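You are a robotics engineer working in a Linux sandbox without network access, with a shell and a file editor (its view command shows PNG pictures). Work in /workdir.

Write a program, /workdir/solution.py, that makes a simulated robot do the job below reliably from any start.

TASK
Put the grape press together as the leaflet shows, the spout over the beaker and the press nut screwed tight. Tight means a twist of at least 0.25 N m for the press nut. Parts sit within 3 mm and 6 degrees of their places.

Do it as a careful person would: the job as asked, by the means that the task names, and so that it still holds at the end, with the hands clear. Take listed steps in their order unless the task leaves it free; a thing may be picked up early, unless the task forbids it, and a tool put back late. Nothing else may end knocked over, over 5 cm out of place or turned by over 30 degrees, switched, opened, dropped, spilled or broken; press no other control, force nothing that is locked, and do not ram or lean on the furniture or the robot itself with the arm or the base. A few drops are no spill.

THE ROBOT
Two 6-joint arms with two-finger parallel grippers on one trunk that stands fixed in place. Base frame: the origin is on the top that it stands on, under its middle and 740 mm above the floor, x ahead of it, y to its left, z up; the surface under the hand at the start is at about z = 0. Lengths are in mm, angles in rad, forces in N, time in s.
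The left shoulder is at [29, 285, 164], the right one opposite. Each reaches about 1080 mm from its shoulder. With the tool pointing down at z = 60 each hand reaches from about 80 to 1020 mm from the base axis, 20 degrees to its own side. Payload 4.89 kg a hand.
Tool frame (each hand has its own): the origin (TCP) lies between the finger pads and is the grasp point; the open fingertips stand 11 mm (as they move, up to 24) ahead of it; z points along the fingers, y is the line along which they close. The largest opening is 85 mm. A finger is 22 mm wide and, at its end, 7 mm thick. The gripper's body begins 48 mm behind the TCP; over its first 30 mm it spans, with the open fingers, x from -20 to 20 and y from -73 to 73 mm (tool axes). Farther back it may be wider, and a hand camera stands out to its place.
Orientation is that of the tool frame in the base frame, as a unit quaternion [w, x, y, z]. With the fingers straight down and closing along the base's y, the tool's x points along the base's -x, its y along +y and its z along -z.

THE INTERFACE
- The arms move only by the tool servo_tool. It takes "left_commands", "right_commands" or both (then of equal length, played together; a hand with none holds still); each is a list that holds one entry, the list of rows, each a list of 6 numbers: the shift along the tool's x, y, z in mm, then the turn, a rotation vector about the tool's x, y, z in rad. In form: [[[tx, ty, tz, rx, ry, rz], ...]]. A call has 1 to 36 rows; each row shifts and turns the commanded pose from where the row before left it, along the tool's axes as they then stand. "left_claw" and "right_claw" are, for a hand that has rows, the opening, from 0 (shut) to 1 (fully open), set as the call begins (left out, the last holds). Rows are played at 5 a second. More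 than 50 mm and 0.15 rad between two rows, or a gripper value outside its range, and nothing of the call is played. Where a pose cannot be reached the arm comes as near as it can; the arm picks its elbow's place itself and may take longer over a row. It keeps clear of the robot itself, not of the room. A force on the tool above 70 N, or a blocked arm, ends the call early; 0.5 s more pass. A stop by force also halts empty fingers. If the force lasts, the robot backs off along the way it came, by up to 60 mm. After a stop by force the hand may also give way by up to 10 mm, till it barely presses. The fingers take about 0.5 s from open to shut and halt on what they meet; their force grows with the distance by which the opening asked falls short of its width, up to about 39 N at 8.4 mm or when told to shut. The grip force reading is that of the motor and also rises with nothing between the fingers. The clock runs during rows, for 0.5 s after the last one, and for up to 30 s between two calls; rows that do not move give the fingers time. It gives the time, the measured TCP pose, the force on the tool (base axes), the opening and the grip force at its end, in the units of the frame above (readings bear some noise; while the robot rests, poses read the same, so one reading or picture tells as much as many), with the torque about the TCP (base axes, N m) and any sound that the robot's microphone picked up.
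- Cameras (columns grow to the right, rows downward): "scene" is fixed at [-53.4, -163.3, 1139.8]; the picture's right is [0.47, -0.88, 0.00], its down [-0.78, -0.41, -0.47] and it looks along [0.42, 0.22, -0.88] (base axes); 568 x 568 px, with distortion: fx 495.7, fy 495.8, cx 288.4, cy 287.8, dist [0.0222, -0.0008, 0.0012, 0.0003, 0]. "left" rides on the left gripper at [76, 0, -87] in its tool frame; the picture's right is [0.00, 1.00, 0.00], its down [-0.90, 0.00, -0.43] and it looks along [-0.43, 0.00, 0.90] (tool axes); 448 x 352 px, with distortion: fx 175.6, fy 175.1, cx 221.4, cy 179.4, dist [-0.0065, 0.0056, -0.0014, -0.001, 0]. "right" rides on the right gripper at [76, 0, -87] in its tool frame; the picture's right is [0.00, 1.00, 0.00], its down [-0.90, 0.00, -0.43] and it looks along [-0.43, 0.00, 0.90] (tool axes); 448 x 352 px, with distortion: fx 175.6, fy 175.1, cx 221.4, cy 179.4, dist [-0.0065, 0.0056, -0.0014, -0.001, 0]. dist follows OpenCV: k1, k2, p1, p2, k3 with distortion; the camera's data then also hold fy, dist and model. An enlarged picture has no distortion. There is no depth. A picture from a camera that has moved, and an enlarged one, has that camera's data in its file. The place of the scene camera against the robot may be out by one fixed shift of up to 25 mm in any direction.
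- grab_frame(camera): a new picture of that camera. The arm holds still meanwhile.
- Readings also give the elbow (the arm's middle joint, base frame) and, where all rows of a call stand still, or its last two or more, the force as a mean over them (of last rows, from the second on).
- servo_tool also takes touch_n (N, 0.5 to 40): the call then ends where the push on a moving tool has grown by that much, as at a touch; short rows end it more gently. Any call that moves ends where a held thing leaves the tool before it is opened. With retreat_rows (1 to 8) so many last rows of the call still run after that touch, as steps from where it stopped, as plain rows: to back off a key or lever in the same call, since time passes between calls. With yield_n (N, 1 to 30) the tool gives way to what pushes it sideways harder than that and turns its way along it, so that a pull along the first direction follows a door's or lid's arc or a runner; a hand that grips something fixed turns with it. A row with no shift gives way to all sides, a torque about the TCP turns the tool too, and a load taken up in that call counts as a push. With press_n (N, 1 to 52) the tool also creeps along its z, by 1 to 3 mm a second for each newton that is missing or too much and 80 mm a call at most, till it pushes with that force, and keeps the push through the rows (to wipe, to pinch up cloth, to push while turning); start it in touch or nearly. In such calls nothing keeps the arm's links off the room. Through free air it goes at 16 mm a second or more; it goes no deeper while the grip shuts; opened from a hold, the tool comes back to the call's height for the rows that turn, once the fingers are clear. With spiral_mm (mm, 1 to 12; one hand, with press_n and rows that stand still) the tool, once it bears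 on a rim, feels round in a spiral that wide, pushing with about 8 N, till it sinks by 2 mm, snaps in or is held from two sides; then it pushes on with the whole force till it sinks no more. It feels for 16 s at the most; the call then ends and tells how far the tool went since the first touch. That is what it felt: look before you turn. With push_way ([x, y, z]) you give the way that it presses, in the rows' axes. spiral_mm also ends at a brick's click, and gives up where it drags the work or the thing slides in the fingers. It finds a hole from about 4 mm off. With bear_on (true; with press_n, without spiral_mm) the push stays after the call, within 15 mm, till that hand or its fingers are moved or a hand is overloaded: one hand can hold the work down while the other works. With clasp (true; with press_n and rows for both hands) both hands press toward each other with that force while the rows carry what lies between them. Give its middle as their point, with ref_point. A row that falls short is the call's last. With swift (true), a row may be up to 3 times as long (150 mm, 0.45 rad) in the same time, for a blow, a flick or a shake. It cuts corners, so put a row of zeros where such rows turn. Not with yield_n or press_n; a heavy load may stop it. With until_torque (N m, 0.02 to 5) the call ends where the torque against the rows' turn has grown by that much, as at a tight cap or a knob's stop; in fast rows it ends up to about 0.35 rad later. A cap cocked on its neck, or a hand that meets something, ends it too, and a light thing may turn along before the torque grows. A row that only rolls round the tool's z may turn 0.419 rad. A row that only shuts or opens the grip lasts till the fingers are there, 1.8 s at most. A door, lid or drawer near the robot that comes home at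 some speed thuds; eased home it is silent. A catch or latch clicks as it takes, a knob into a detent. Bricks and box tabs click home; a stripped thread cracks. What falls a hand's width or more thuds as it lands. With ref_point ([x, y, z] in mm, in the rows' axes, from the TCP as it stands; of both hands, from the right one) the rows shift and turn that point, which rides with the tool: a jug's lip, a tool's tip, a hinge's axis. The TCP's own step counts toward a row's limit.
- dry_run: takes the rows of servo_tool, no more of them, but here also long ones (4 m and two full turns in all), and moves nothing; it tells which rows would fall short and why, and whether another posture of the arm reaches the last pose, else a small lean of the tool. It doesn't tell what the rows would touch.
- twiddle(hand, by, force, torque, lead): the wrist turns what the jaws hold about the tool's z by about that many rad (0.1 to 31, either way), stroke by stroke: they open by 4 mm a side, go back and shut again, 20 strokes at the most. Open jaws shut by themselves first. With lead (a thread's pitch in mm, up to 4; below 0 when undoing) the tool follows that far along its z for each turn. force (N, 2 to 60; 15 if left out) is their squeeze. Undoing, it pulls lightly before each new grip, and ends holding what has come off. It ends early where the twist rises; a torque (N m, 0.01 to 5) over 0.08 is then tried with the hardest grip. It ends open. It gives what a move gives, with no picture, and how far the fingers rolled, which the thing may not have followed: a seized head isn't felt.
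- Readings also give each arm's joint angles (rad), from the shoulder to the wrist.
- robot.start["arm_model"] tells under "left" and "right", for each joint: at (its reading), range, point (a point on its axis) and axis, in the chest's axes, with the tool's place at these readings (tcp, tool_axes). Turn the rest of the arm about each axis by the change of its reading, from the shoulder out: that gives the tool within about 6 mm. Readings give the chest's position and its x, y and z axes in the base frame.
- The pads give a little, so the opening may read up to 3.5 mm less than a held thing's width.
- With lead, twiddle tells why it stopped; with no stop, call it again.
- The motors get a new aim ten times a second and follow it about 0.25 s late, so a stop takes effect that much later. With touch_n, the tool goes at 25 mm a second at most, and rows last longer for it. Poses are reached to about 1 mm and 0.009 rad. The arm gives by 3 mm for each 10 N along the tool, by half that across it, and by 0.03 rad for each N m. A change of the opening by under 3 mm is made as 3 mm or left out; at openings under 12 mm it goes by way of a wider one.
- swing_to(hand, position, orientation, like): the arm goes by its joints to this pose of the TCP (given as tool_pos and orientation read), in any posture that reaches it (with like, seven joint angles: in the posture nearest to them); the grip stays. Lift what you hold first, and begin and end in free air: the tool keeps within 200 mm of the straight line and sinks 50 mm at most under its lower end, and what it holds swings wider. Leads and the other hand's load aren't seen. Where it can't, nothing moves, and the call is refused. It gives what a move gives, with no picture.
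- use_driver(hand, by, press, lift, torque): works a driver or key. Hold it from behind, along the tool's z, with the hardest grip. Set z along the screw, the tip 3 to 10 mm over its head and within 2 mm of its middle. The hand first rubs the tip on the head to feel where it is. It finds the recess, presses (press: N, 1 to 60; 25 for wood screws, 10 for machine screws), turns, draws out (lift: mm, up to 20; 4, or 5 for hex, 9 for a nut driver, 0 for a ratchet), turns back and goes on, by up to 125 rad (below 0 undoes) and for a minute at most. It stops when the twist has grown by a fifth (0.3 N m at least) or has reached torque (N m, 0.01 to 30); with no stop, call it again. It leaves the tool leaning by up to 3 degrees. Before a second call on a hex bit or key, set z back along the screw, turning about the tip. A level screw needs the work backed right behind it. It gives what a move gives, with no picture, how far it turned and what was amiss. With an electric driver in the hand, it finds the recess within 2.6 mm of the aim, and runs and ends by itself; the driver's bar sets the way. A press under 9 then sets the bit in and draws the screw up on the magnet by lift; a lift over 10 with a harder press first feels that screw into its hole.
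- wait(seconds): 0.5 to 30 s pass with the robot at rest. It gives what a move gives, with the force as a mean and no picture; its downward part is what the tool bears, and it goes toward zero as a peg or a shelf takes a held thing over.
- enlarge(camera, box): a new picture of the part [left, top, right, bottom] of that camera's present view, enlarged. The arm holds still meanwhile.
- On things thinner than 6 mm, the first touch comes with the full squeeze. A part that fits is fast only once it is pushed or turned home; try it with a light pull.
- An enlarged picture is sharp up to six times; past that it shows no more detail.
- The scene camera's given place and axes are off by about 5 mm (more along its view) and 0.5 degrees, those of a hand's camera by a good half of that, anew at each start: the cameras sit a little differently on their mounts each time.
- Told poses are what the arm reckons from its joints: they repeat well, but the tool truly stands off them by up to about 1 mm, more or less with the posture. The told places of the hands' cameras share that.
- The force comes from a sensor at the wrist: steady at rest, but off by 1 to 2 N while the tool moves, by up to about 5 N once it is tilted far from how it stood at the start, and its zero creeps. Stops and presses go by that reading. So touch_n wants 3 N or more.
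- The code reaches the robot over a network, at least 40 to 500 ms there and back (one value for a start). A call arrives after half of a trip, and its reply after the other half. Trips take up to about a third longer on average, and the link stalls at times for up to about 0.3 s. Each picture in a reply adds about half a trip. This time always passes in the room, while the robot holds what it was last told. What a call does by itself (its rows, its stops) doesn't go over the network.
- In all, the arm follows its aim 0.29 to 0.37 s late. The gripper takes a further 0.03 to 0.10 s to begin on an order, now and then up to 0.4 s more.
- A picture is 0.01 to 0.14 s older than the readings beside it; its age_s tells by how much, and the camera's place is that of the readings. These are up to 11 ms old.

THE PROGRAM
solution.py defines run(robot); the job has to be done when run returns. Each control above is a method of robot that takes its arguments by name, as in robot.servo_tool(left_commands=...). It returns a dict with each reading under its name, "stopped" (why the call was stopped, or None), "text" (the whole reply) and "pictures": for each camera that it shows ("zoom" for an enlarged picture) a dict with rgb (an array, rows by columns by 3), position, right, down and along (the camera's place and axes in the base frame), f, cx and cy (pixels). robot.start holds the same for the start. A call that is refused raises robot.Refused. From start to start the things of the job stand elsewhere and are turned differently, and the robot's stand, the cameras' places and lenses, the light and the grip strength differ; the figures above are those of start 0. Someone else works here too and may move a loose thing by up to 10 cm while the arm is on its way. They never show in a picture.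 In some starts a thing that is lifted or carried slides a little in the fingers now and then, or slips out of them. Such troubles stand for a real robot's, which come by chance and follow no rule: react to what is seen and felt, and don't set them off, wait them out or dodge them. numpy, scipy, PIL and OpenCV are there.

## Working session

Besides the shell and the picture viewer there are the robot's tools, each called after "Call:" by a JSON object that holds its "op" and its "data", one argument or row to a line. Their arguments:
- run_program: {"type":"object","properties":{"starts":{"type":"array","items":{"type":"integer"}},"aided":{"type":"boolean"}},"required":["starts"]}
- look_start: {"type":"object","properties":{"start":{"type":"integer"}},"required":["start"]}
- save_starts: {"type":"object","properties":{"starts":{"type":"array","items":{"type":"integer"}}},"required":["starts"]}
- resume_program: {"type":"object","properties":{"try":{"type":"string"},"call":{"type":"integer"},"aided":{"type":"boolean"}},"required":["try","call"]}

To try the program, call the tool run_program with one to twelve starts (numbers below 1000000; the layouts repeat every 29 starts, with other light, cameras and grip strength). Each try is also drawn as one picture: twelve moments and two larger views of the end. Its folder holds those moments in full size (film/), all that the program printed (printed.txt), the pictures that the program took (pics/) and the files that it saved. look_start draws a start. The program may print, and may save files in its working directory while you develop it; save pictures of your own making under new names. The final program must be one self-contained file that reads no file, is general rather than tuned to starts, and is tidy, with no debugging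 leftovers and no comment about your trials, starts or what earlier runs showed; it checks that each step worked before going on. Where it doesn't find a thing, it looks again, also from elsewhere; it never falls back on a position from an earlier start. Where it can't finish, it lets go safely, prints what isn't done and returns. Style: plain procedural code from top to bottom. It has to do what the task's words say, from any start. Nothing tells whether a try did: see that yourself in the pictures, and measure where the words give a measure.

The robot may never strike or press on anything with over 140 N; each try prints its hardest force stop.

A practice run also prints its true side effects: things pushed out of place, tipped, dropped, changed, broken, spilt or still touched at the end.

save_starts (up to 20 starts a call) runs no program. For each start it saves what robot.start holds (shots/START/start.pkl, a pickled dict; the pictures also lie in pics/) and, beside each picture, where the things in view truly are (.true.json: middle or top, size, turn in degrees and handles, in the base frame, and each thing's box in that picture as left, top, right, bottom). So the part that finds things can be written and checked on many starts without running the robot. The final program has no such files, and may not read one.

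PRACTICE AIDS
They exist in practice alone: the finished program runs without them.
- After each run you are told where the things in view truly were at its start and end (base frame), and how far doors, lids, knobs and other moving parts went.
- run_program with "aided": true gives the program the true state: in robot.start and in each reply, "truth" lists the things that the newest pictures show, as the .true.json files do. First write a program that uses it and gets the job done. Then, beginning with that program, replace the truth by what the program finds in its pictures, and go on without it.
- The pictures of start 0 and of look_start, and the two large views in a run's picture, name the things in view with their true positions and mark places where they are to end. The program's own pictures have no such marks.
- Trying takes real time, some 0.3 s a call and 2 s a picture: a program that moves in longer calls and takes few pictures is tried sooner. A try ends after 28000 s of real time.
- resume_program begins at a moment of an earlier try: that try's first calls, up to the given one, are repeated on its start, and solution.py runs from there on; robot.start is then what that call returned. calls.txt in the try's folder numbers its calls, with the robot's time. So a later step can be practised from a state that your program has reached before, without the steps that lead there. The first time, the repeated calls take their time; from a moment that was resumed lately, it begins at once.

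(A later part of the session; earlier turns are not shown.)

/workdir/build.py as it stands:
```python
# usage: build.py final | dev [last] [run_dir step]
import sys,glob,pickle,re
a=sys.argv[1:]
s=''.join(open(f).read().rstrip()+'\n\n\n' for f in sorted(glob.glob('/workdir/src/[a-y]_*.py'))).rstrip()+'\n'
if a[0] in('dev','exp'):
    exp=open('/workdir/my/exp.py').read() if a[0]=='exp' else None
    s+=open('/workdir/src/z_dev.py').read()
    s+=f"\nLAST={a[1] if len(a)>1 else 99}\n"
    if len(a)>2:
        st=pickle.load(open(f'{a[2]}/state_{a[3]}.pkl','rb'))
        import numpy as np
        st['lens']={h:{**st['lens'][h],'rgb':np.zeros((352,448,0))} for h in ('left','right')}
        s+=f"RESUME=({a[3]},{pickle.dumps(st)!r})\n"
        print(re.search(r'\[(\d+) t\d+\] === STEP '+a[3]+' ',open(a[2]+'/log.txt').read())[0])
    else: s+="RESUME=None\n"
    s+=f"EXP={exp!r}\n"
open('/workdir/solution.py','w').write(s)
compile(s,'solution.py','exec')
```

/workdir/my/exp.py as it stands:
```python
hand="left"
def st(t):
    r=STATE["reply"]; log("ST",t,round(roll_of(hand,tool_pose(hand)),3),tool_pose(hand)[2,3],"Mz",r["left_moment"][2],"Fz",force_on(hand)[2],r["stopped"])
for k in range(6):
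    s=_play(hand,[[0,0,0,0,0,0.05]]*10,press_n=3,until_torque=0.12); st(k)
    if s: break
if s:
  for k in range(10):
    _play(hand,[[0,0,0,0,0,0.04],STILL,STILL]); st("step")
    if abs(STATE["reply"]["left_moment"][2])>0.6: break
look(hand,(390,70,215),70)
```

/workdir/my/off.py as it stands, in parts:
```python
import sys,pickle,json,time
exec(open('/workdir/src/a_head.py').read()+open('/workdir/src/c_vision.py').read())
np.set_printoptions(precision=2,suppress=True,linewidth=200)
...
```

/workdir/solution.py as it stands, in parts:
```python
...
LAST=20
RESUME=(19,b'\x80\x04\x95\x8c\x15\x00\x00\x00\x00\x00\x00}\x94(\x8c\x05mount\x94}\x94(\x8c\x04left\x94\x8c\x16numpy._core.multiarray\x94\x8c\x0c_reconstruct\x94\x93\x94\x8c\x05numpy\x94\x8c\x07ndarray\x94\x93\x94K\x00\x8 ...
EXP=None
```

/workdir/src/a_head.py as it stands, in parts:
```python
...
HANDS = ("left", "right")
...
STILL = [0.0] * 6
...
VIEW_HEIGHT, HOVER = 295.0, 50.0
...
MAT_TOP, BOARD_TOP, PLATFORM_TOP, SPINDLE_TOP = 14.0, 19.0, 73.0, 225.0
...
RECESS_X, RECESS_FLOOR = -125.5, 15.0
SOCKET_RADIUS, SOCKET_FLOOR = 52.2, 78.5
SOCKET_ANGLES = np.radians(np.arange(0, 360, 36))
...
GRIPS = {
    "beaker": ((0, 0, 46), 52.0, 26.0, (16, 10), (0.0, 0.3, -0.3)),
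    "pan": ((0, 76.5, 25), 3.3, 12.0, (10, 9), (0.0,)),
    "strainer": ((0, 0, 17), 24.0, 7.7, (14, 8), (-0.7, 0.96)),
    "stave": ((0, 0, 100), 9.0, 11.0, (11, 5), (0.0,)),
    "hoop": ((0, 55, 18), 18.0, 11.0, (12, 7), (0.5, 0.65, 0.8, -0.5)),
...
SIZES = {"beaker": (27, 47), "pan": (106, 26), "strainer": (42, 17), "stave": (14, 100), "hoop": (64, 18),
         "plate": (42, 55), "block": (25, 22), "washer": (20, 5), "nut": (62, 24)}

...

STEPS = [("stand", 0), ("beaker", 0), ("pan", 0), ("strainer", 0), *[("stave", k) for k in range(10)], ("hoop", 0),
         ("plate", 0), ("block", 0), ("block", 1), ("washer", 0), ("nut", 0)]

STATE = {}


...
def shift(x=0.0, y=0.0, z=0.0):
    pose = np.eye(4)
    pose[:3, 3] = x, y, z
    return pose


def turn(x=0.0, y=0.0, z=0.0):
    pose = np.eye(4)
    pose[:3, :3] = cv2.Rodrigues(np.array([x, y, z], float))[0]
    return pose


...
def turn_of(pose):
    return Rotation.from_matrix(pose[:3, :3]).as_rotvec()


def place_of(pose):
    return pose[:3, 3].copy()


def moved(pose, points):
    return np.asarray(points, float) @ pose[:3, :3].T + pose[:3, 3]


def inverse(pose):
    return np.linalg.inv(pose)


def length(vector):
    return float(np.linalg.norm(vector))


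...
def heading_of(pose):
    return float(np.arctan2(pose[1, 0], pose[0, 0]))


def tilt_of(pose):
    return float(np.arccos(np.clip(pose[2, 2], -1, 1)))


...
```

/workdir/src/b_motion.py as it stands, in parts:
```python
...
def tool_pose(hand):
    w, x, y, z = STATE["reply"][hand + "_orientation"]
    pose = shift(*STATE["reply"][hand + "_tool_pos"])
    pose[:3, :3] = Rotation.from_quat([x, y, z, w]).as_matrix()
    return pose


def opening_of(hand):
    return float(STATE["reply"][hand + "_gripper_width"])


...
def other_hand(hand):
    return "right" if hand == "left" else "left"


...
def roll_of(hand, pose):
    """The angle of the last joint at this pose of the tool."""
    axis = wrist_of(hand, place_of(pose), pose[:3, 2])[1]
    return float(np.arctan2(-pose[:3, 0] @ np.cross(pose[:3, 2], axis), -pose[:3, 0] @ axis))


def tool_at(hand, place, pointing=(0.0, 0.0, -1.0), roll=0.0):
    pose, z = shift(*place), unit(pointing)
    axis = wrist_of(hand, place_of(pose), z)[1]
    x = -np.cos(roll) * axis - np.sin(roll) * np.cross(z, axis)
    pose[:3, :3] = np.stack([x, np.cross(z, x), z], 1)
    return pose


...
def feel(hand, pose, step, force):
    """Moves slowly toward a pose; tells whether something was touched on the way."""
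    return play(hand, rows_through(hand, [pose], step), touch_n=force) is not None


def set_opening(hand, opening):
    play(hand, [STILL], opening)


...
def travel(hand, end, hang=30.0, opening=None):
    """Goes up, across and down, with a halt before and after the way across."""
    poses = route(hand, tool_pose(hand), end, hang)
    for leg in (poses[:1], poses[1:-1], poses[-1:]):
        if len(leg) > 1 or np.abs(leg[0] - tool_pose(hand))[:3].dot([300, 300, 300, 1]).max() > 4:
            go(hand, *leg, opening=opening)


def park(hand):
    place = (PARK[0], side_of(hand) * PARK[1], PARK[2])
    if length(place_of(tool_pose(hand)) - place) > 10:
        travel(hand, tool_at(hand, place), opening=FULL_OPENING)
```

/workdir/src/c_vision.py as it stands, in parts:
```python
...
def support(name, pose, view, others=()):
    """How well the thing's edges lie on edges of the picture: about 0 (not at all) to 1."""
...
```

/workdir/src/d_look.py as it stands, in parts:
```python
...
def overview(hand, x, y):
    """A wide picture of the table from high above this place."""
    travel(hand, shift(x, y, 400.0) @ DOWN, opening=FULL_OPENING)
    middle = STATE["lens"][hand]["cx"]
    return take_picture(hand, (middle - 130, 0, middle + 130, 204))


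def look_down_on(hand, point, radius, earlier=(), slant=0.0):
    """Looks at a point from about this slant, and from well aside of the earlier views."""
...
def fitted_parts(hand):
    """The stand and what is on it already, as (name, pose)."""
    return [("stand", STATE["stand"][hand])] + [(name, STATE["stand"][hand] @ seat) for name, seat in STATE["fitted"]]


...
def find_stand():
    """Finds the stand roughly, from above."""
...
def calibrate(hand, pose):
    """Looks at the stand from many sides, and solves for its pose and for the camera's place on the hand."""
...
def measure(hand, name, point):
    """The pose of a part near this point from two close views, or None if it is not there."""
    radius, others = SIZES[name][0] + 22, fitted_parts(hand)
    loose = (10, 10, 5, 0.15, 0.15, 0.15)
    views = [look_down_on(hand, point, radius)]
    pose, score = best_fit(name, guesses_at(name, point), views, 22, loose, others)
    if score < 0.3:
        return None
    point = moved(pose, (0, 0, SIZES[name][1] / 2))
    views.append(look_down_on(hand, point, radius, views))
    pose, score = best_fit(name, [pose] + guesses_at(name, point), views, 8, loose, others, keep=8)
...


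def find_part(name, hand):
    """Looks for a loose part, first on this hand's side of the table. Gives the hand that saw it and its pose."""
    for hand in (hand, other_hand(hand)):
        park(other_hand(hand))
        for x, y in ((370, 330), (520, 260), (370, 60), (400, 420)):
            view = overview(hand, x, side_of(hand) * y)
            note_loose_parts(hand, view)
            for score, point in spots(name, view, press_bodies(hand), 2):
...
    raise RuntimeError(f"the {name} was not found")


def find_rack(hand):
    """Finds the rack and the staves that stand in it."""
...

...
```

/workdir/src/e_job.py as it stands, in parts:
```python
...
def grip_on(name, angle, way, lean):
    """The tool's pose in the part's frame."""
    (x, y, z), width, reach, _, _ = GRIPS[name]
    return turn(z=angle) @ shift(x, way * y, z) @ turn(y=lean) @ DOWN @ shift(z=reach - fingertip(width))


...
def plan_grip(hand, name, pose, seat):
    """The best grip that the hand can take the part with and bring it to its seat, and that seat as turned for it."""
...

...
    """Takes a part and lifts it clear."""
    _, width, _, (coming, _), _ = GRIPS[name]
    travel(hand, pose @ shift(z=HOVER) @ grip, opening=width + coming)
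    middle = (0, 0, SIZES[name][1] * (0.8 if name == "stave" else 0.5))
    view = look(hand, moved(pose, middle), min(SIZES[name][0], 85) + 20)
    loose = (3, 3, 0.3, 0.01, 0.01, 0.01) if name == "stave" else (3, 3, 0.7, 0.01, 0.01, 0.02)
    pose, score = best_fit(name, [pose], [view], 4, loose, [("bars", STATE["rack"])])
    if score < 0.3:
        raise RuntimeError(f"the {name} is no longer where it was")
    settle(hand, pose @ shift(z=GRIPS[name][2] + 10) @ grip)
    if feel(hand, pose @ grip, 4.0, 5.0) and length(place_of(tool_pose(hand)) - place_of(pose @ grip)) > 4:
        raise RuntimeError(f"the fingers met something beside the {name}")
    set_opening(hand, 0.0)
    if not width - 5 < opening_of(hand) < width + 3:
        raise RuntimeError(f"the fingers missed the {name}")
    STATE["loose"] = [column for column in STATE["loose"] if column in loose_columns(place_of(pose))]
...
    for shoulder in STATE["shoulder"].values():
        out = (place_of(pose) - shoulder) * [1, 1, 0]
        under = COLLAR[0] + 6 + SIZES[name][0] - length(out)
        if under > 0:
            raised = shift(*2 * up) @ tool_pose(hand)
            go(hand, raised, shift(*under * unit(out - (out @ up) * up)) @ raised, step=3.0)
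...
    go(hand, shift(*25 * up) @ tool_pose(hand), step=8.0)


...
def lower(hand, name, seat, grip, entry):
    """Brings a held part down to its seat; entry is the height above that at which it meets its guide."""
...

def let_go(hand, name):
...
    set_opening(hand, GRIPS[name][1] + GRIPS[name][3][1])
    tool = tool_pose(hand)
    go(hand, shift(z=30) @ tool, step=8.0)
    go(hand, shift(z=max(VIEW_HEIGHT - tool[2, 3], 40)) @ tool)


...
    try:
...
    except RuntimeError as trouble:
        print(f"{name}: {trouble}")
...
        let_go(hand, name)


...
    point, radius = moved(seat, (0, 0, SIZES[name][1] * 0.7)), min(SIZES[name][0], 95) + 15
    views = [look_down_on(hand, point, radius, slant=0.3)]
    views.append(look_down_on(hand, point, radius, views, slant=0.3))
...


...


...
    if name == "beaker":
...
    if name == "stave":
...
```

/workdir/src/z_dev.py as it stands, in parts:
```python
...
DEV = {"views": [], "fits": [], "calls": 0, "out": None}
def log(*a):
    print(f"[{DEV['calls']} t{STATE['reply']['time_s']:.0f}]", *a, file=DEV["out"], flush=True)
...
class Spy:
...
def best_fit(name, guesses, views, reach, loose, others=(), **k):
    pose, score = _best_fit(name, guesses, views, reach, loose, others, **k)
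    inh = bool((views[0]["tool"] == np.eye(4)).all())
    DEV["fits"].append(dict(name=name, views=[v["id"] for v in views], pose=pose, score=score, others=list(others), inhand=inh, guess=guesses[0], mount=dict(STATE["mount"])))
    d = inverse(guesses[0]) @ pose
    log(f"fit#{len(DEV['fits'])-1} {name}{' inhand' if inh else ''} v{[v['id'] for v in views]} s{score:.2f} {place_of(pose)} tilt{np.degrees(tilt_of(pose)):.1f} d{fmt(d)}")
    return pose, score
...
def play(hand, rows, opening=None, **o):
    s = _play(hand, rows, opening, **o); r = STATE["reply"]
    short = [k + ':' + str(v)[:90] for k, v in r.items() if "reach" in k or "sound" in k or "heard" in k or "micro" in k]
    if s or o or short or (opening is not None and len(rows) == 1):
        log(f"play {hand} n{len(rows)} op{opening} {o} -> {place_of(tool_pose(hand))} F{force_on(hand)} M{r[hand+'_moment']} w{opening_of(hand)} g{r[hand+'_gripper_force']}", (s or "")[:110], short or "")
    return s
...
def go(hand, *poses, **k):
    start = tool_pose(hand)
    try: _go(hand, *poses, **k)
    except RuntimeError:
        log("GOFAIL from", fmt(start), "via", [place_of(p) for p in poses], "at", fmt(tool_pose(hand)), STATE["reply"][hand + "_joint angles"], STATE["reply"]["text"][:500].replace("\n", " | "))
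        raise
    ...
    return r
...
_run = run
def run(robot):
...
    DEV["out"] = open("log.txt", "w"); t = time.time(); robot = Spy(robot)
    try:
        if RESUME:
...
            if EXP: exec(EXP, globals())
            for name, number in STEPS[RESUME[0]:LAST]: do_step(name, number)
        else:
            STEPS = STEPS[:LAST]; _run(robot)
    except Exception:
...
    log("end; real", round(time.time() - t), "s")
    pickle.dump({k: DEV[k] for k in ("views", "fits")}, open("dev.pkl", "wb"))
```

```bash
cd /workdir && python3 - <<'E'
def sub(f,a,b):
    s=open(f).read(); assert a in s,(f,a); open(f,'w').write(s.replace(a,b))
s=open('src/e_job.py').read()
s=s[:s.index('def let_go')]+'''def let_go(hand, name):
    STATE["held"] = None
    set_opening(hand, GRIPS[name][1] + GRIPS[name][3][1])
    tool = tool_pose(hand)
    go(hand, shift(z=30) @ tool, step=8.0)
    go(hand, shift(z=max(VIEW_HEIGHT - tool[2, 3], 40)) @ tool)


def recover(hand, name):
    """After a trouble: sets a part that is still held down where it was taken, and raises the hand."""
    try:
        if STATE["held"] is not None and opening_of(hand) > 1.0:
            travel(hand, shift(z=25) @ STATE["held"], SIZES[name][1] + 30.0)
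            feel(hand, shift(z=-6) @ STATE["held"], 3.0, 5.0)
    except RuntimeError as trouble:
        print(f"{name}: {trouble}")
    if STATE["held"] is not None or tool_pose(hand)[2, 3] < VIEW_HEIGHT - 10:
        let_go(hand, name)


def look_at_seat(hand, name, seat):
    """Measures from two sides what is on a part's seat. Gives the pose that fits best, and its support."""
    point, radius = moved(seat, (0, 0, SIZES[name][1] * 0.7)), min(SIZES[name][0], 95) + 15
    views = [look_down_on(hand, point, radius, slant=0.3)]
    views.append(look_down_on(hand, point, radius, views, slant=0.3))
    guesses = [seat @ turn(z=angle) for angle in np.radians(np.arange(0, 180, 6))] if name == "nut" else [seat]
    return best_fit(name, guesses, views, 3, (2, 2, 3, 0.03, 0.03, 0.05), fitted_parts(hand))


def sits(name, pose, seat):
    miss = inverse(seat) @ pose
    middle = np.array([0, 0, SIZES[name][1] / 2])
    angle = length(turn_of(miss)) if name in ("pan", "stave") else tilt_of(miss)
    return length(moved(miss, middle) - middle) < 2.8 and angle < np.radians(5)


def seat_of(name, number):
    """A part's seat in the stand's frame, and the height above it at which the part meets its guide."""
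    if name == "beaker":
        return shift(RECESS_X, 0, RECESS_FLOOR), 5.0
    if name == "stave":
        pan = dict(STATE["fitted"])["pan"]
        socket = turn(z=heading_of(pan) + SOCKET_ANGLES[number]) @ shift(SOCKET_RADIUS, 0, SOCKET_FLOOR)
        return shift(*pan[:2, 3]) @ socket @ turn(z=np.pi / 2), 16.0
    height = SEAT_HEIGHTS[name] + number * SIZES[name][1]
    return shift(z=height) @ turn(z=np.pi), 15.0 if name == "hoop" else SPINDLE_TOP - height


def fit_part(name, number):
    """Finds a part, takes it, puts it on its seat and checks it there; tries anew if it is not there."""
    hand = "left" if name in ("beaker", "pan", "hoop", "washer", "nut") else "right"
    seat, entry = seat_of(name, number)
    pose = None
    for _ in range(5):
        felt = False
        try:
            if pose is None:
                hand, pose = find_stave() if name == "stave" else find_part(name, hand)
            for hand in (hand, other_hand(hand)):
                park(other_hand(hand))
                plan = plan_grip(hand, name, pose, STATE["stand"][hand] @ seat)
                if plan:
                    break
            else:
                raise RuntimeError("neither hand can take it")
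            pick_up(hand, name, pose, plan[0])
            lower(hand, name, plan[1], plan[0], entry)
            let_go(hand, name)
            felt = True
        except RuntimeError as trouble:
            print(f"{name}: {trouble}")
            recover(hand, name)
        pose, score = look_at_seat(hand, name, STATE["stand"][hand] @ seat)
        if score < (0.4 if felt else 0.62):
            pose = None
        elif sits(name, pose, STATE["stand"][hand] @ seat):
            STATE["fitted"].append((name, inverse(STATE["stand"][hand]) @ pose))
            return hand
    raise RuntimeError(f"the {name} could not be put in its place")


# ---------------------------------------------------------------- screwing

def twist_on(hand):
    """The torque with which the hand turns something clockwise, seen from above."""
    return float(STATE["reply"][hand + "_moment"][2])


def turn_nut(hand, nut):
    """Grips the nut's hub and turns it by half turns, then in small steps, until the twist is there."""
    _, width, _, (coming, _), _ = GRIPS["nut"]
    axis = place_of(STATE["stand"][hand])[:2]
    grips = [shift(*axis, nut[2, 3]) @ turn(z=heading_of(nut)) @ grip_on("nut", end, 1, 0.0) for end in (0, np.pi)]
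    tool = min(grips, key=lambda grip: abs(roll_of(hand, grip) + 0.5))
    travel(hand, shift(z=20) @ tool, opening=width + coming)
    zero, near = twist_on(hand), False
    for _ in range(30):
        if feel(hand, tool, 10.0, 6.0):
            raise RuntimeError("the fingers met the nut's bar")
        set_opening(hand, 0.0)
        if abs(opening_of(hand) - width) > 4:
            raise RuntimeError("the fingers missed the nut")
        while (room := 1.6 - roll_of(hand, tool_pose(hand))) > 0.1:
            if near:
                play(hand, [[0, 0, 0, 0, 0, 0.08], STILL, STILL])
                if twist_on(hand) - zero > NUT_TWIST:
                    return
                near = twist_on(hand) - zero > 0.12
            else:
                count = int(np.ceil(room / 0.27))
                stopped = play(hand, [[0, 0, 0, 0, 0, room / count]] * count, press_n=4, until_torque=0.15)
                near = stopped is not None or twist_on(hand) - zero > 0.12
        here = tool_pose(hand)
        tool = tool_at(hand, (*axis, here[2, 3]), roll=roll_of(hand, here) - np.pi)
        back = [[0, 0, 0, 0, 0, -np.pi / 8]] * 8
        if play(hand, [STILL] * 3 + [[0, 0, -20, 0, 0, 0], STILL] + back, width + coming):
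            raise RuntimeError("the hand could not turn back")
    raise RuntimeError("the nut does not get tight")


def tighten_nut(hand):
    """Screws the nut down on the washer, and checks that it has got there."""
    _, loose = STATE["fitted"].pop()
    nut, seat = STATE["stand"][hand] @ loose, STATE["stand"][hand] @ shift(z=NUT_TIGHT_HEIGHT)
    for _ in range(3):
        try:
            turn_nut(hand, nut)
            tight = True
        except RuntimeError as trouble:
            print(f"nut: {trouble}")
            tight = False
        height = tool_pose(hand)[2, 3] - grip_on("nut", 0.0, 1, 0.0)[2, 3]
        let_go(hand, "nut")
        nut, score = look_at_seat(hand, "nut", shift(z=np.clip(height - NUT_TIGHT_HEIGHT, 0, 12)) @ seat)
        if tight and score > 0.4 and sits("nut", nut, seat):
            return
    raise RuntimeError("the nut could not be screwed tight")


# ---------------------------------------------------------------- the job

def survey():
    """Finds the stand and the rack, and calibrates both hand cameras."""
    for tries_left in (2, 1, 0):
        try:
            pose = find_stand()
            calibrate("left", pose)
            calibrate("right", STATE["stand"]["left"])
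            return find_rack("right")
        except RuntimeError:
            if not tries_left:
                raise


def do_step(name, number):
    if name == "stand":
        survey()
    elif name == "nut":
        tighten_nut(fit_part(name, number))
    else:
        fit_part(name, number)


def begin(robot):
    start = robot.start
    STATE.update(robot=robot, reply=start, lens=start["pictures"], mount={hand: np.zeros(6) for hand in HANDS},
                 cast={}, stand={}, fitted=[], loose=[], rack=None, staves=[], held=None, shoulder={})
    for hand in HANDS:
        STATE["shoulder"][hand] = np.add(start["arm_model"][hand]["point"][0], start["chest position"])


def run(robot):
    begin(robot)
    to_do = list(STEPS)
    try:
        for hand in HANDS:
            go(hand, shift(z=max(0.0, 400 - tool_pose(hand)[2, 3])) @ tool_pose(hand))
        park("right")
        while to_do:
            do_step(*to_do[0])
            to_do.pop(0)
        print("The press is put together and its nut is tight.")
    except (RuntimeError, robot.Refused) as trouble:
        print(f"Stopped: {trouble}. Not done: {', '.join(name for name, _ in to_do)}.")
    for hand in HANDS:
        try:
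            park(hand)
        except (RuntimeError, robot.Refused) as trouble:
            print(f"Not parked: {trouble}.")
'''
open('src/e_job.py','w').write(s)
sub('src/e_job.py','def pick_up(hand, name, pose, views, grip):','def pick_up(hand, name, pose, grip):')
sub('src/e_job.py','(3, 3, 0.7, 0.01, 0.01, 0.02) if views else (3, 3, 0.3, 0.01, 0.01, 0.01)','(3, 3, 0.3, 0.01, 0.01, 0.01) if name == "stave" else (3, 3, 0.7, 0.01, 0.01, 0.02)')
sub('src/e_job.py','''    up = pose[:3, 2]
''','''    STATE["staves"] = [stave for stave in STATE["staves"] if length(place_of(stave) - place_of(pose)) > 15]
    STATE["held"], up = tool_pose(hand), pose[:3, 2]
''')
sub('src/e_job.py','''raised, step=3.0)
''','''raised, step=3.0)
            STATE["held"] = tool_pose(hand)
''')
sub('src/d_look.py','''    return (pose, views) if score > 0.4 else None''','''    return pose if score > 0.4 else None''')
sub('src/d_look.py','''                found = measure(hand, name, point) if score > 0.03 else None
                if found:
                    return hand, *found
''','''                pose = measure(hand, name, point) if score > 0.03 else None
                if pose is not None:
                    return hand, pose
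''')
sub('src/d_look.py','Gives its pose and the hand that saw it.','Gives the hand that saw it and its pose.')
s=open('src/d_look.py').read().rstrip()+'''


def find_stave():
    """The hand for the next stave, and that stave's pose."""
    if not STATE["staves"]:
        raise RuntimeError("no stave is left in the rack")
    return "right", STATE["staves"][0]
'''
open('src/d_look.py','w').write(s)
sub('src/a_head.py','''STATE = {}
''','''# The heights of the parts' feet on the stand; that of the nut is where its thread takes.
SEAT_HEIGHTS = {"pan": 73.5, "strainer": 82.5, "hoop": 164.0, "plate": 100.0, "block": 155.0, "washer": 199.0,
                "nut": 215.0}
NUT_TIGHT_HEIGHT, NUT_TWIST = 203.5, 0.45

STEPS = [("stand", 0), ("beaker", 0), ("pan", 0), ("strainer", 0), *[("stave", k) for k in range(10)], ("hoop", 0),
         ("plate", 0), ("block", 0), ("block", 1), ("washer", 0), ("nut", 0)]

STATE = {}
''')
sub('src/e_job.py','''    angle = length(turn_of(miss)) if name in ("pan", "stave") else tilt_of(miss)
''','''    angle = length(turn_of(miss)) if name in ("pan", "stave") else tilt_of(miss)
''')
s=open('src/z_dev.py').read()
s=s[:s.index('_run = run')]+'''_print = print
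def print(*a):
    log("PRINT", *a); _print(*[str(x)[:110] for x in a])
_recover = recover
def recover(hand, name):
    lost = STATE["held"] is not None and opening_of(hand) <= 1.0; p = place_of(tool_pose(hand))
    log("RECOVER", hand, name, "lost" if lost else "", p, "from", None if STATE["held"] is None else place_of(STATE["held"]))
    _recover(hand, name)
    if lost: log("LOSTVIEW", overview(hand, 350, float(np.clip(p[1], -330, 330)))["id"])
_run = run
def run(robot):
    global STEPS
    DEV["out"] = open("log.txt", "w"); t = time.time(); robot = Spy(robot)
    try:
        if RESUME:
            STATE.update(held=None); STATE.update(pickle.loads(RESUME[1])); STATE.update(robot=robot, reply=robot.start)
            if EXP: exec(EXP, globals())
            for name, number in STEPS[RESUME[0]:LAST]: do_step(name, number)
        else:
            STEPS = STEPS[:LAST]; _run(robot)
    except Exception:
        log(traceback.format_exc()[-700:]); _print("EXC", traceback.format_exc()[-200:])
    log("end; real", round(time.time() - t), "s")
    pickle.dump({k: DEV[k] for k in ("views", "fits")}, open("dev.pkl", "wb"))
'''
open('src/z_dev.py','w').write(s)
E
python3 build.py dev 20 runs/024_start0 19
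```

```text
[206 t884] === STEP 19 
```

Call:
{"op": "resume_program", "data": {
  "try": "024_start0",
  "call": 594
}}

```text
start 0: the program crashed; ended at 884 s after 0 calls; force stops 0; side effects: none; picture: runs/028_start0/film.png
truly, at the start (base frame, mm): press stand middle [350.0, 70.0, 112.0], turned -90.0 degrees; juice pan middle [403.0, 500.0, 27.0], turned 178.0 degrees; top hoop middle [210.0, 463.0, 22.0], turned -22.0 degrees; enamel beaker middle [454.0, 240.0, 38.0], turned -94.0 degrees; thrust washer middle [229.0, 323.0, 25.0], turned -94.0 degrees; stave middle [453.0, -102.0, 64.0], turned -90.0 degrees; stave middle [453.0, -158.0, 64.0], turned -90.0 degrees; stave middle [454.0, -214.0, 64.0], turned -90.0 degrees; stave middle [454.0, -270.0, 64.0], turned -90.0 degrees; stave middle [454.0, -326.0, 64.0], turned -90.0 degrees; stave middle [508.0, -101.0, 64.0], turned -90.0 degrees; stave middle [508.0, -157.0, 64.0], turned -90.0 degrees; stave middle [509.0, -213.0, 64.0], turned -90.0 degrees; stave middle [509.0, -269.0, 64.0], turned -90.0 degrees; stave middle [509.0, -325.0, 64.0], turned -90.0 degrees; strainer disc middle [358.0, -129.0, 23.0], turned -90.0 degrees
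truly, at the end (base frame, mm): press stand middle [350.0, 70.0, 112.0], turned -90.0 degrees; juice pan middle [375.0, 69.0, 87.0], turned -90.0 degrees; top hoop middle [390.0, 70.0, 173.0], turned -88.0 degrees; enamel beaker middle [264.0, 70.0, 39.0], turned -102.0 degrees; thrust washer middle [389.0, 70.0, 202.0], turned -124.0 degrees; stave middle [347.0, 100.0, 129.0], turned -125.0 degrees; stave middle [373.0, 119.0, 129.0], turned -162.0 degrees; stave middle [406.0, 119.0, 129.0], turned 162.0 degrees; stave middle [432.0, 100.0, 129.0], turned 127.0 degrees; stave middle [442.0, 70.0, 129.0], turned 91.0 degrees; stave middle [432.0, 38.0, 129.0], turned -126.0 degrees; stave middle [406.0, 20.0, 129.0], turned -162.0 degrees; stave middle [374.0, 19.0, 129.0], turned 162.0 degrees; stave middle [347.0, 38.0, 129.0], turned -53.0 degrees; stave middle [337.0, 69.0, 129.0], turned 91.0 degrees; strainer disc middle [390.0, 70.0, 92.0], turned -23.0 degrees
Traceback (most recent call last):
  File "solution.py", line 1309, in run
    for name, number in STEPS[RESUME[0]:LAST]: do_step(name, number)
                                               ~~~~~~~^^^^^^^^^^^^^^
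  File "solution.py", line 1287, in do_step
    log(f"=== STEP {STEPS.index((name, number))} {name} {number}")
    ~~~^^^^^^^^^^^^^^^^^^^^^^^^^^^^^^^^^^^^^^^^^^^^^^^^^^^^^^^^^^^
  File "solution.py", line 1239, in log
    print(f"[{DEV['calls']} t{STATE['reply']['time_s']:.0f}]", *a, file=DEV["out"], flush=True)
    ~~~~~^^^^^^^^^^^^^^^^^^^^^^^^^^^^^^^^^^^^^^^^^^^^^^^^^^^^^^^^^^^^^^^^^^^^^^^^^^^^^^^^^^^^^^
TypeError: print() got an unexpected keyword argument 'file'

During handling of the above exception, another exception occurred:

Traceback (most recent call last):
  File "solution.py", line 1313, in run
    log(traceback.format_exc()[-700:]); _print("EXC", traceback.format_exc()[-200:])
    ~~~^^^^^^^^^^^^^^^^^^^^^^^^^^^^^^^
  File "solution.py", line 1239, in log
    print(f"[{DEV['calls']} t{STATE['reply']['time_s']:.0f}]", *a, file=DEV["out"], flush=True)
    ~~~~~^^^^^^^^^^^^^^^^^^^^^^^^^^^^^^^^^^^^^^^^^^^^^^^^^^^^^^^^^^^^^^^^^^^^^^^^^^^^^^^^^^^^^^
TypeError: print() got an unexpected keyword argument 'file'
```

```bash
cd /workdir; grep -v "settle\|op0.0" runs/028_start0/log.txt | tail -n +5 | sed "s/opNone//; s/  */ /g; s/{'press_n.*}/P/; s/play left//; s/w[0-9.]* g[0-9.]*//" | grep -v touch_n...6 | cut -c1-150
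```

```text
(no output)
```

```bash
cd /workdir && sed -i 's/^    print(f"\[{DEV/    _print(f"[{DEV/' src/z_dev.py && python3 build.py dev 20 runs/024_start0 19
```

```text
[206 t884] === STEP 19 
```

Call:
{"op": "resume_program", "data": {
  "try": "024_start0",
  "call": 594
}}

```text
start 0: the program ran to its end; ended at 1083 s after 98 calls; force stops 0; side effects: none; picture: runs/029_start0/film.png
truly, at the start (base frame, mm): press stand middle [350.0, 70.0, 112.0], turned -90.0 degrees; juice pan middle [403.0, 500.0, 27.0], turned 178.0 degrees; top hoop middle [210.0, 463.0, 22.0], turned -22.0 degrees; enamel beaker middle [454.0, 240.0, 38.0], turned -94.0 degrees; thrust washer middle [229.0, 323.0, 25.0], turned -94.0 degrees; stave middle [453.0, -102.0, 64.0], turned -90.0 degrees; stave middle [453.0, -158.0, 64.0], turned -90.0 degrees; stave middle [454.0, -214.0, 64.0], turned -90.0 degrees; stave middle [454.0, -270.0, 64.0], turned -90.0 degrees; stave middle [454.0, -326.0, 64.0], turned -90.0 degrees; stave middle [508.0, -101.0, 64.0], turned -90.0 degrees; stave middle [508.0, -157.0, 64.0], turned -90.0 degrees; stave middle [509.0, -213.0, 64.0], turned -90.0 degrees; stave middle [509.0, -269.0, 64.0], turned -90.0 degrees; stave middle [509.0, -325.0, 64.0], turned -90.0 degrees; strainer disc middle [358.0, -129.0, 23.0], turned -90.0 degrees
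truly, at the end (base frame, mm): press stand middle [350.0, 70.0, 112.0], turned -90.0 degrees; juice pan middle [375.0, 69.0, 87.0], turned -90.0 degrees; top hoop middle [391.0, 70.0, 173.0], turned -88.0 degrees; enamel beaker middle [264.0, 70.0, 39.0], turned -102.0 degrees; thrust washer middle [389.0, 70.0, 201.0], turned -124.0 degrees; stave middle [347.0, 100.0, 129.0], turned -125.0 degrees; stave middle [373.0, 119.0, 129.0], turned -162.0 degrees; stave middle [406.0, 119.0, 129.0], turned 162.0 degrees; stave middle [432.0, 100.0, 129.0], turned 127.0 degrees; stave middle [442.0, 70.0, 129.0], turned 91.0 degrees; stave middle [433.0, 38.0, 129.0], turned -126.0 degrees; stave middle [406.0, 20.0, 129.0], turned -162.0 degrees; stave middle [374.0, 19.0, 129.0], turned 162.0 degrees; stave middle [348.0, 38.0, 129.0], turned -53.0 degrees; stave middle [337.0, 69.0, 129.0], turned 91.0 degrees; strainer disc middle [390.0, 70.0, 91.0], turned -23.0 degrees
```

```bash
cd /workdir; grep -v "settle\|op0.0" runs/029_start0/log.txt | tail -n +5 | sed "s/opNone//; s/  */ /g; s/{'press_n.*}/P/; s/play left//; s/w[0-9.]* g[0-9.]*//" | grep -v touch_n...6 | cut -c1-150
```

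```text
[13 t906] fit#2 nut v[3] s0.85 [339.1 248. 14. ] tilt1.3 d[ 0.4 -0.5 0.6] rv[-0.7 -0.3 0.4]
[15 t910]  n6 {'touch_n': 5.0} -> [340.1 248.5 47.9] F[-0.4 0.9 -0.8] M[-0.14, -0.05, 0.01]  
[21 t920] fit#3 nut inhand v[4] s0.74 [-0.6 -0.3 34. ] tilt178.9 d[ 0.6 -0.3 -0.4] rv[-0.4 -1. -0.8]
[24 t925]  n9 {'touch_n': 5.0} -> [390.4 69.1 248.4] F[-0.4 0.5 -3.7] M[-0.17, 0.01, 0.01]  stopped in row 9 (left hand): the force on the tool change
[25 t926]  n1 op40.0 {} -> [390.4 69.1 248.4] F[ 0.3 0.7 -1. ] M[-0.11, 0.04, 0.01]  
[33 t933] fit#4 nut v[5, 6] s0.79 [390. 69.4 214.8] tilt0.1 d[ 0.1 -0.1 -0.1] rv[ -0. 0.2 150.4]
[38 t944]  n7 P -> [389.9 69.7 248.2] F[-0.9 1.5 3.6] M[-0.12, 0.04, 0.05]  
[42 t954]  n12 P -> [389.9 69.5 247.4] F[-0.3 5.7 4.4] M[-0.02, -0.04, 0.05]  
[46 t965]  n12 P -> [389.8 69.3 246.5] F[-0.8 2. 4.2] M[-0.16, 0.02, 0.05]  
[50 t976]  n12 P -> [390.1 69.7 245.6] F[-0.2 1.3 3.8] M[-0.06, 0.12, 0.05]  
[54 t986]  n12 P -> [390.2 69.9 244.7] F[-0.2 5.6 4.1] M[-0.03, -0.22, 0.05]  
[58 t997]  n12 P -> [390.2 69.6 243.8] F[-1.8 2. 3.8] M[-0.1, 0.07, 0.06]  
[62 t1007]  n12 P -> [390.2 69.6 242.6] F[2.6 2.3 3.8] M[-0.04, 0.15, 0.04]  
[66 t1018]  n12 P -> [390.3 69.6 241.9] F[2.8 2.2 4.1] M[-0.02, 0.14, 0.05]  
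[70 t1029]  n12 P -> [390.1 69.6 241.7] F[-2.8 3.7 2.3] M[-0.09, -0.13, 0.05]  
[74 t1039]  n12 P -> [390.4 69.9 241.2] F[-1.3 1.9 5.5] M[-0.04, 0.25, 0.06]  
[78 t1050]  n12 P -> [390.5 70. 240.7] F[0. 5.8 1.7] M[-0.11, -0.19, 0.05]  
[82 t1061]  n12 P -> [389.8 69.1 240. ] F[-1. 1.2 1.3] M[-0.15, -0.15, 0.06]  
[86 t1070]  n12 P -> [390. 69.4 240.6] F[-0.2 1.2 1.4] M[-0.13, 0.07, -0.07]  stopped in row 10 (left hand): the torque grew by the amount asked; the 
[88 t1073]  n5 P -> [390. 69.4 240.9] F[-0.2 0.9 0.8] M[-0.11, -0.06, -0.39]  stopped in row 4 (left hand): the torque grew by the amount asked; the c
[90 t1076]  n1 op40.0 {} -> [390. 69.5 241. ] F[-0.5 0.4 -0.5] M[-0.07, -0.05, 0.01]  
[98 t1083] fit#5 nut v[7, 8] s0.80 [389.8 69.4 203.3] tilt0.6 d[-0.3 0.1 -4. ] rv[ 0.7 -0.1 122.2]
[98 t1083] end; real 575 s
```

```bash
cd /workdir && python3 - <<'E'
def sub(f,a,b):
    s=open(f).read(); assert a in s,(f,a); open(f,'w').write(s.replace(a,b))
sub('src/e_job.py','''        height = tool_pose(hand)[2, 3] - grip_on("nut", 0.0, 1, 0.0)[2, 3]
''','''        above = tool_pose(hand)[2, 3] - grip_on("nut", 0.0, 1, 0.0)[2, 3] - NUT_TIGHT_HEIGHT
''')
sub('src/e_job.py','shift(z=np.clip(height - NUT_TIGHT_HEIGHT, 0, 12)) @ seat','shift(z=np.clip(above - 3, 0, 12)) @ seat')
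sub('src/z_dev.py','if s or o or short or (opening is not None and len(rows) == 1):','if s or o or short or (opening is not None and len(rows) == 1) or rows[0][5] == 0.08:')
E
python3 build.py dev
```

```text
(no output)
```

Call:
{"op": "run_program", "data": {
  "starts": [34,40,43]
}}

```text
start 34: the program ran to its end; ended at 685 s after 427 calls; force stops 0; side effects: none; picture: runs/030_start34/film.png
truly, at the start (base frame, mm): press stand middle [300.0, -5.0, 112.0], turned -88.0 degrees; juice pan middle [423.0, 330.0, 27.0], turned 4.0 degrees; top hoop middle [227.0, 365.0, 23.0], turned -165.0 degrees; enamel beaker middle [497.0, 119.0, 32.0], turned -73.0 degrees; thrust washer middle [240.0, 226.0, 25.0], turned -86.0 degrees; stave middle [450.0, -205.0, 64.0], turned -93.0 degrees; stave middle [447.0, -261.0, 64.0], turned -93.0 degrees; stave middle [444.0, -317.0, 64.0], turned -93.0 degrees; stave middle [440.0, -373.0, 64.0], turned -93.0 degrees; stave middle [437.0, -429.0, 64.0], turned -93.0 degrees; stave middle [505.0, -208.0, 64.0], turned -93.0 degrees; stave middle [502.0, -264.0, 64.0], turned -93.0 degrees; stave middle [498.0, -320.0, 64.0], turned -93.0 degrees; stave middle [495.0, -376.0, 64.0], turned -93.0 degrees; stave middle [492.0, -432.0, 64.0], turned -93.0 degrees; strainer disc middle [353.0, -227.0, 23.0], turned -93.0 degrees
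truly, at the end (base frame, mm): press stand middle [328.0, -5.0, 112.0], turned -87.0 degrees; juice pan middle [382.0, -2.0, 87.0], turned 93.0 degrees; top hoop middle [227.0, 365.0, 23.0], turned -165.0 degrees; enamel beaker middle [243.0, -9.0, 39.0], turned -18.0 degrees; thrust washer middle [240.0, 226.0, 25.0], turned -86.0 degrees; stave middle [450.0, -205.0, 64.0], turned -93.0 degrees; stave middle [447.0, -261.0, 64.0], turned -93.0 degrees; stave middle [444.0, -317.0, 64.0], turned -93.0 degrees; stave middle [440.0, -373.0, 64.0], turned -93.0 degrees; stave middle [437.0, -429.0, 64.0], turned -93.0 degrees; stave middle [505.0, -208.0, 64.0], turned -93.0 degrees; stave middle [502.0, -264.0, 64.0], turned -93.0 degrees; stave middle [498.0, -320.0, 64.0], turned -93.0 degrees; stave middle [495.0, -376.0, 64.0], turned -93.0 degrees; stave middle [492.0, -432.0, 64.0], turned -93.0 degrees; strainer disc middle [353.0, -227.0, 23.0], turned -93.0 degrees
pan: the pan is not seen in the fingers
pan: the left hand did not get there (stopped in row 9 (left hand): the held thing left the tool; the commande
pan: the pan was not found
pan: the pan was not found
pan: the pan was not found
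Stopped: the pan could not be put in its place. Not done: pan, strainer, stave, stave, stave, stave, stave, st

start 40: the program ran to its end; ended at 1151 s after 662 calls; force stops 0; side effects: none; picture: runs/030_start40/film.png
truly, at the start (base frame, mm): press stand middle [282.0, 134.0, 112.0], turned -89.0 degrees; juice pan middle [383.0, 553.0, 27.0], turned -92.0 degrees; top hoop middle [185.0, 581.0, 18.0], turned 89.0 degrees; enamel beaker middle [437.0, 310.0, 38.0], turned 146.0 degrees; thrust washer middle [190.0, 374.0, 25.0], turned -93.0 degrees; stave middle [390.0, -48.0, 64.0], turned -90.0 degrees; stave middle [390.0, -104.0, 64.0], turned -90.0 degrees; stave middle [390.0, -160.0, 64.0], turned -90.0 degrees; stave middle [390.0, -216.0, 64.0], turned -90.0 degrees; stave middle [390.0, -272.0, 64.0], turned -90.0 degrees; stave middle [445.0, -48.0, 64.0], turned -90.0 degrees; stave middle [445.0, -104.0, 64.0], turned -90.0 degrees; stave middle [445.0, -160.0, 64.0], turned -90.0 degrees; stave middle [445.0, -216.0, 64.0], turned -90.0 degrees; stave middle [445.0, -272.0, 64.0], turned -90.0 degrees; strainer disc middle [295.0, -75.0, 23.0], turned -90.0 degrees
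truly, at the end (base frame, mm): press stand middle [282.0, 134.0, 112.0], turned -89.0 degrees; juice pan middle [308.0, 135.0, 87.0], turned -89.0 degrees; top hoop middle [185.0, 581.0, 18.0], turned 89.0 degrees; enamel beaker middle [197.0, 133.0, 39.0], turned 130.0 degrees; thrust washer middle [190.0, 374.0, 25.0], turned -93.0 degrees; stave middle [279.0, 165.0, 129.0], turned -125.0 degrees; stave middle [305.0, 185.0, 129.0], turned -161.0 degrees; stave middle [337.0, 185.0, 129.0], turned 163.0 degrees; stave middle [364.0, 167.0, 129.0], turned -53.0 degrees; stave middle [375.0, 136.0, 129.0], turned -89.0 degrees; stave middle [365.0, 105.0, 129.0], turned -125.0 degrees; stave middle [340.0, 86.0, 129.0], turned -161.0 degrees; stave middle [307.0, 85.0, 129.0], turned 163.0 degrees; stave middle [281.0, 104.0, 129.0], turned -53.0 degrees; stave middle [270.0, 134.0, 129.0], turned -89.0 degrees; strainer disc middle [322.0, 134.0, 92.0], turned -37.0 degrees
beaker: the beaker is no longer where it was
hoop: neither hand can take it
hoop: neither hand can take it
hoop: neither hand can take it
hoop: neither hand can take it
hoop: neither hand can take it
Stopped: the hoop could not be put in its place. Not done: hoop, plate, block, block, washer, nut.

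start 43: the program ran to its end; ended at 238 s after 165 calls; force stops 0; side effects: none; picture: runs/030_start43/film.png
truly, at the start (base frame, mm): press stand middle [357.0, 71.0, 112.0], turned -92.0 degrees; juice pan middle [421.0, 409.0, 27.0], turned 2.0 degrees; top hoop middle [206.0, 430.0, 23.0], turned -157.0 degrees; enamel beaker middle [493.0, 246.0, 38.0], turned 89.0 degrees; thrust washer middle [235.0, 312.0, 25.0], turned -88.0 degrees; stave middle [427.0, -87.0, 64.0], turned -89.0 degrees; stave middle [428.0, -143.0, 64.0], turned -89.0 degrees; stave middle [429.0, -199.0, 64.0], turned -89.0 degrees; stave middle [429.0, -255.0, 64.0], turned -89.0 degrees; stave middle [430.0, -311.0, 64.0], turned -89.0 degrees; stave middle [482.0, -87.0, 64.0], turned -89.0 degrees; stave middle [483.0, -143.0, 64.0], turned -89.0 degrees; stave middle [483.0, -199.0, 64.0], turned -89.0 degrees; stave middle [484.0, -255.0, 64.0], turned -89.0 degrees; stave middle [485.0, -311.0, 64.0], turned -89.0 degrees; strainer disc middle [312.0, -116.0, 23.0], turned -2.0 degrees
truly, at the end (base frame, mm): press stand middle [357.0, 71.0, 112.0], turned -92.0 degrees; juice pan middle [383.0, 69.0, 87.0], turned -92.0 degrees; top hoop middle [206.0, 430.0, 23.0], turned -157.0 degrees; enamel beaker middle [271.0, 74.0, 39.0], turned 91.0 degrees; thrust washer middle [235.0, 312.0, 25.0], turned -88.0 degrees; stave middle [427.0, -87.0, 64.0], turned -89.0 degrees; stave middle [428.0, -143.0, 64.0], turned -89.0 degrees; stave middle [429.0, -199.0, 64.0], turned -89.0 degrees; stave middle [429.0, -255.0, 64.0], turned -89.0 degrees; stave middle [430.0, -311.0, 64.0], turned -89.0 degrees; stave middle [482.0, -87.0, 64.0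], turned -89.0 degrees; stave middle [483.0, -143.0, 64.0], turned -89.0 degrees; stave middle [483.0, -199.0, 64.0], turned -89.0 degrees; stave middle [484.0, -255.0, 64.0], turned -89.0 degrees; stave middle [485.0, -311.0, 64.0], turned -89.0 degrees; strainer disc middle [312.0, -116.0, 23.0], turned -2.0 degrees
strainer: neither hand can take it
strainer: the left hand did not get there (out of reach)
Stopped: the left hand did not get there (out of reach). Not done: strainer, stave, stave, stave, stave, stave
```

```bash
cd /workdir; for d in runs/03[0-9]*; do echo $d; grep "PRINT\|RECOVER\|LOST\|end;\|GOFAIL" $d/log.txt | cut -c1-220; done
```

```text
runs/030_start34
[113 t186] PRINT pan: the pan is not seen in the fingers
[113 t186] RECOVER left pan  [293.5  57.7 275. ] from [363.1 294.4  51.7]
[154 t263] GOFAIL from [407.6 -23.6 167.1] rv[-106.5  138.5   -2.6] via [array([407.6, -23.6, 288.4])] at [406.6 -23.8 242.4] rv[-106.2  138.4   -2.6] [0.705, 0.147, 0.0, 1.698, 1.895, 1.658, 2.011] time_s: 262.6 | left_
[154 t263] PRINT pan: the left hand did not get there (stopped in row 9 (left hand): the held thing left the tool; the commanded pose is now the measured one)
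[154 t263] RECOVER left pan lost [406.6 -23.8 242.4] from [403.7 269.1  51.8]
[159 t271] LOSTVIEW 40
[242 t396] PRINT pan: the pan was not found
[242 t396] RECOVER left pan  [601.1 339.2 440.1] from None
[332 t535] PRINT pan: the pan was not found
[332 t535] RECOVER left pan  [599.8 339.6 440.8] from None
[419 t669] PRINT pan: the pan was not found
[419 t669] RECOVER left pan  [599.9 339.7 439.6] from None
[425 t677] PRINT Stopped: the pan could not be put in its place. Not done: pan, strainer, stave, stave, stave, stave, stave, stave, stave, stave, stave, stave, hoop, plate, block, block, washer, nut.
[427 t684] end; real 675 s
runs/030_start40
[61 t98] PRINT beaker: the beaker is no longer where it was
[61 t98] RECOVER left beaker  [437.3 310.1 104.6] from None
[445 t743] PRINT hoop: neither hand can take it
[445 t743] RECOVER right hoop  [ 599.1 -339.3  441.5] from None
[499 t843] PRINT hoop: neither hand can take it
[499 t843] RECOVER right hoop  [ 600.  -340.6  440.2] from None
[550 t940] PRINT hoop: neither hand can take it
[550 t940] RECOVER right hoop  [ 600.1 -339.8  439.6] from None
[603 t1038] PRINT hoop: neither hand can take it
[603 t1038] RECOVER right hoop  [ 599.7 -340.   440.9] from None
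[654 t1135] PRINT hoop: neither hand can take it
[654 t1135] RECOVER right hoop  [ 600.  -340.2  439.8] from None
[661 t1144] PRINT Stopped: the hoop could not be put in its place. Not done: hoop, plate, block, block, washer, nut.
[662 t1150] end; real 1157 s
runs/030_start43
[126 t189] PRINT strainer: neither hand can take it
[126 t189] RECOVER left strainer  [599.8 339.8 440.1] from None
[161 t230] GOFAIL from [ 232.2 -195.5  295.2] rv[ -27.  -177.9   -0.4] via [array([ 302.3, -115.3,  164. ])] at [ 246.4 -180.4  270. ] rv[ 22.2 171.5   1. ] [1.098, 0.284, 0.0, 1.461, 1.805, 1.679, 0.836] time_s: 230.0 |
[161 t230] PRINT strainer: the left hand did not get there (out of reach)
[161 t230] RECOVER left strainer  [ 246.4 -180.4  270. ] from None
[163 t232] GOFAIL from [ 246.3 -180.4  269.9] rv[ 22.2 171.5   1. ] via [array([ 246.3, -180.4,  299.9])] at [ 246.3 -180.3  271.1] rv[ 22.2 171.5   1. ] [1.098, 0.283, 0.0, 1.459, 1.803, 1.681, 0.836] time_s: 232.3 | le
[163 t232] PRINT Stopped: the left hand did not get there (out of reach). Not done: strainer, stave, stave, stave, stave, stave, stave, stave, stave, stave, stave, hoop, plate, block, block, washer, nut.
[165 t238] end; real 232 s
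```

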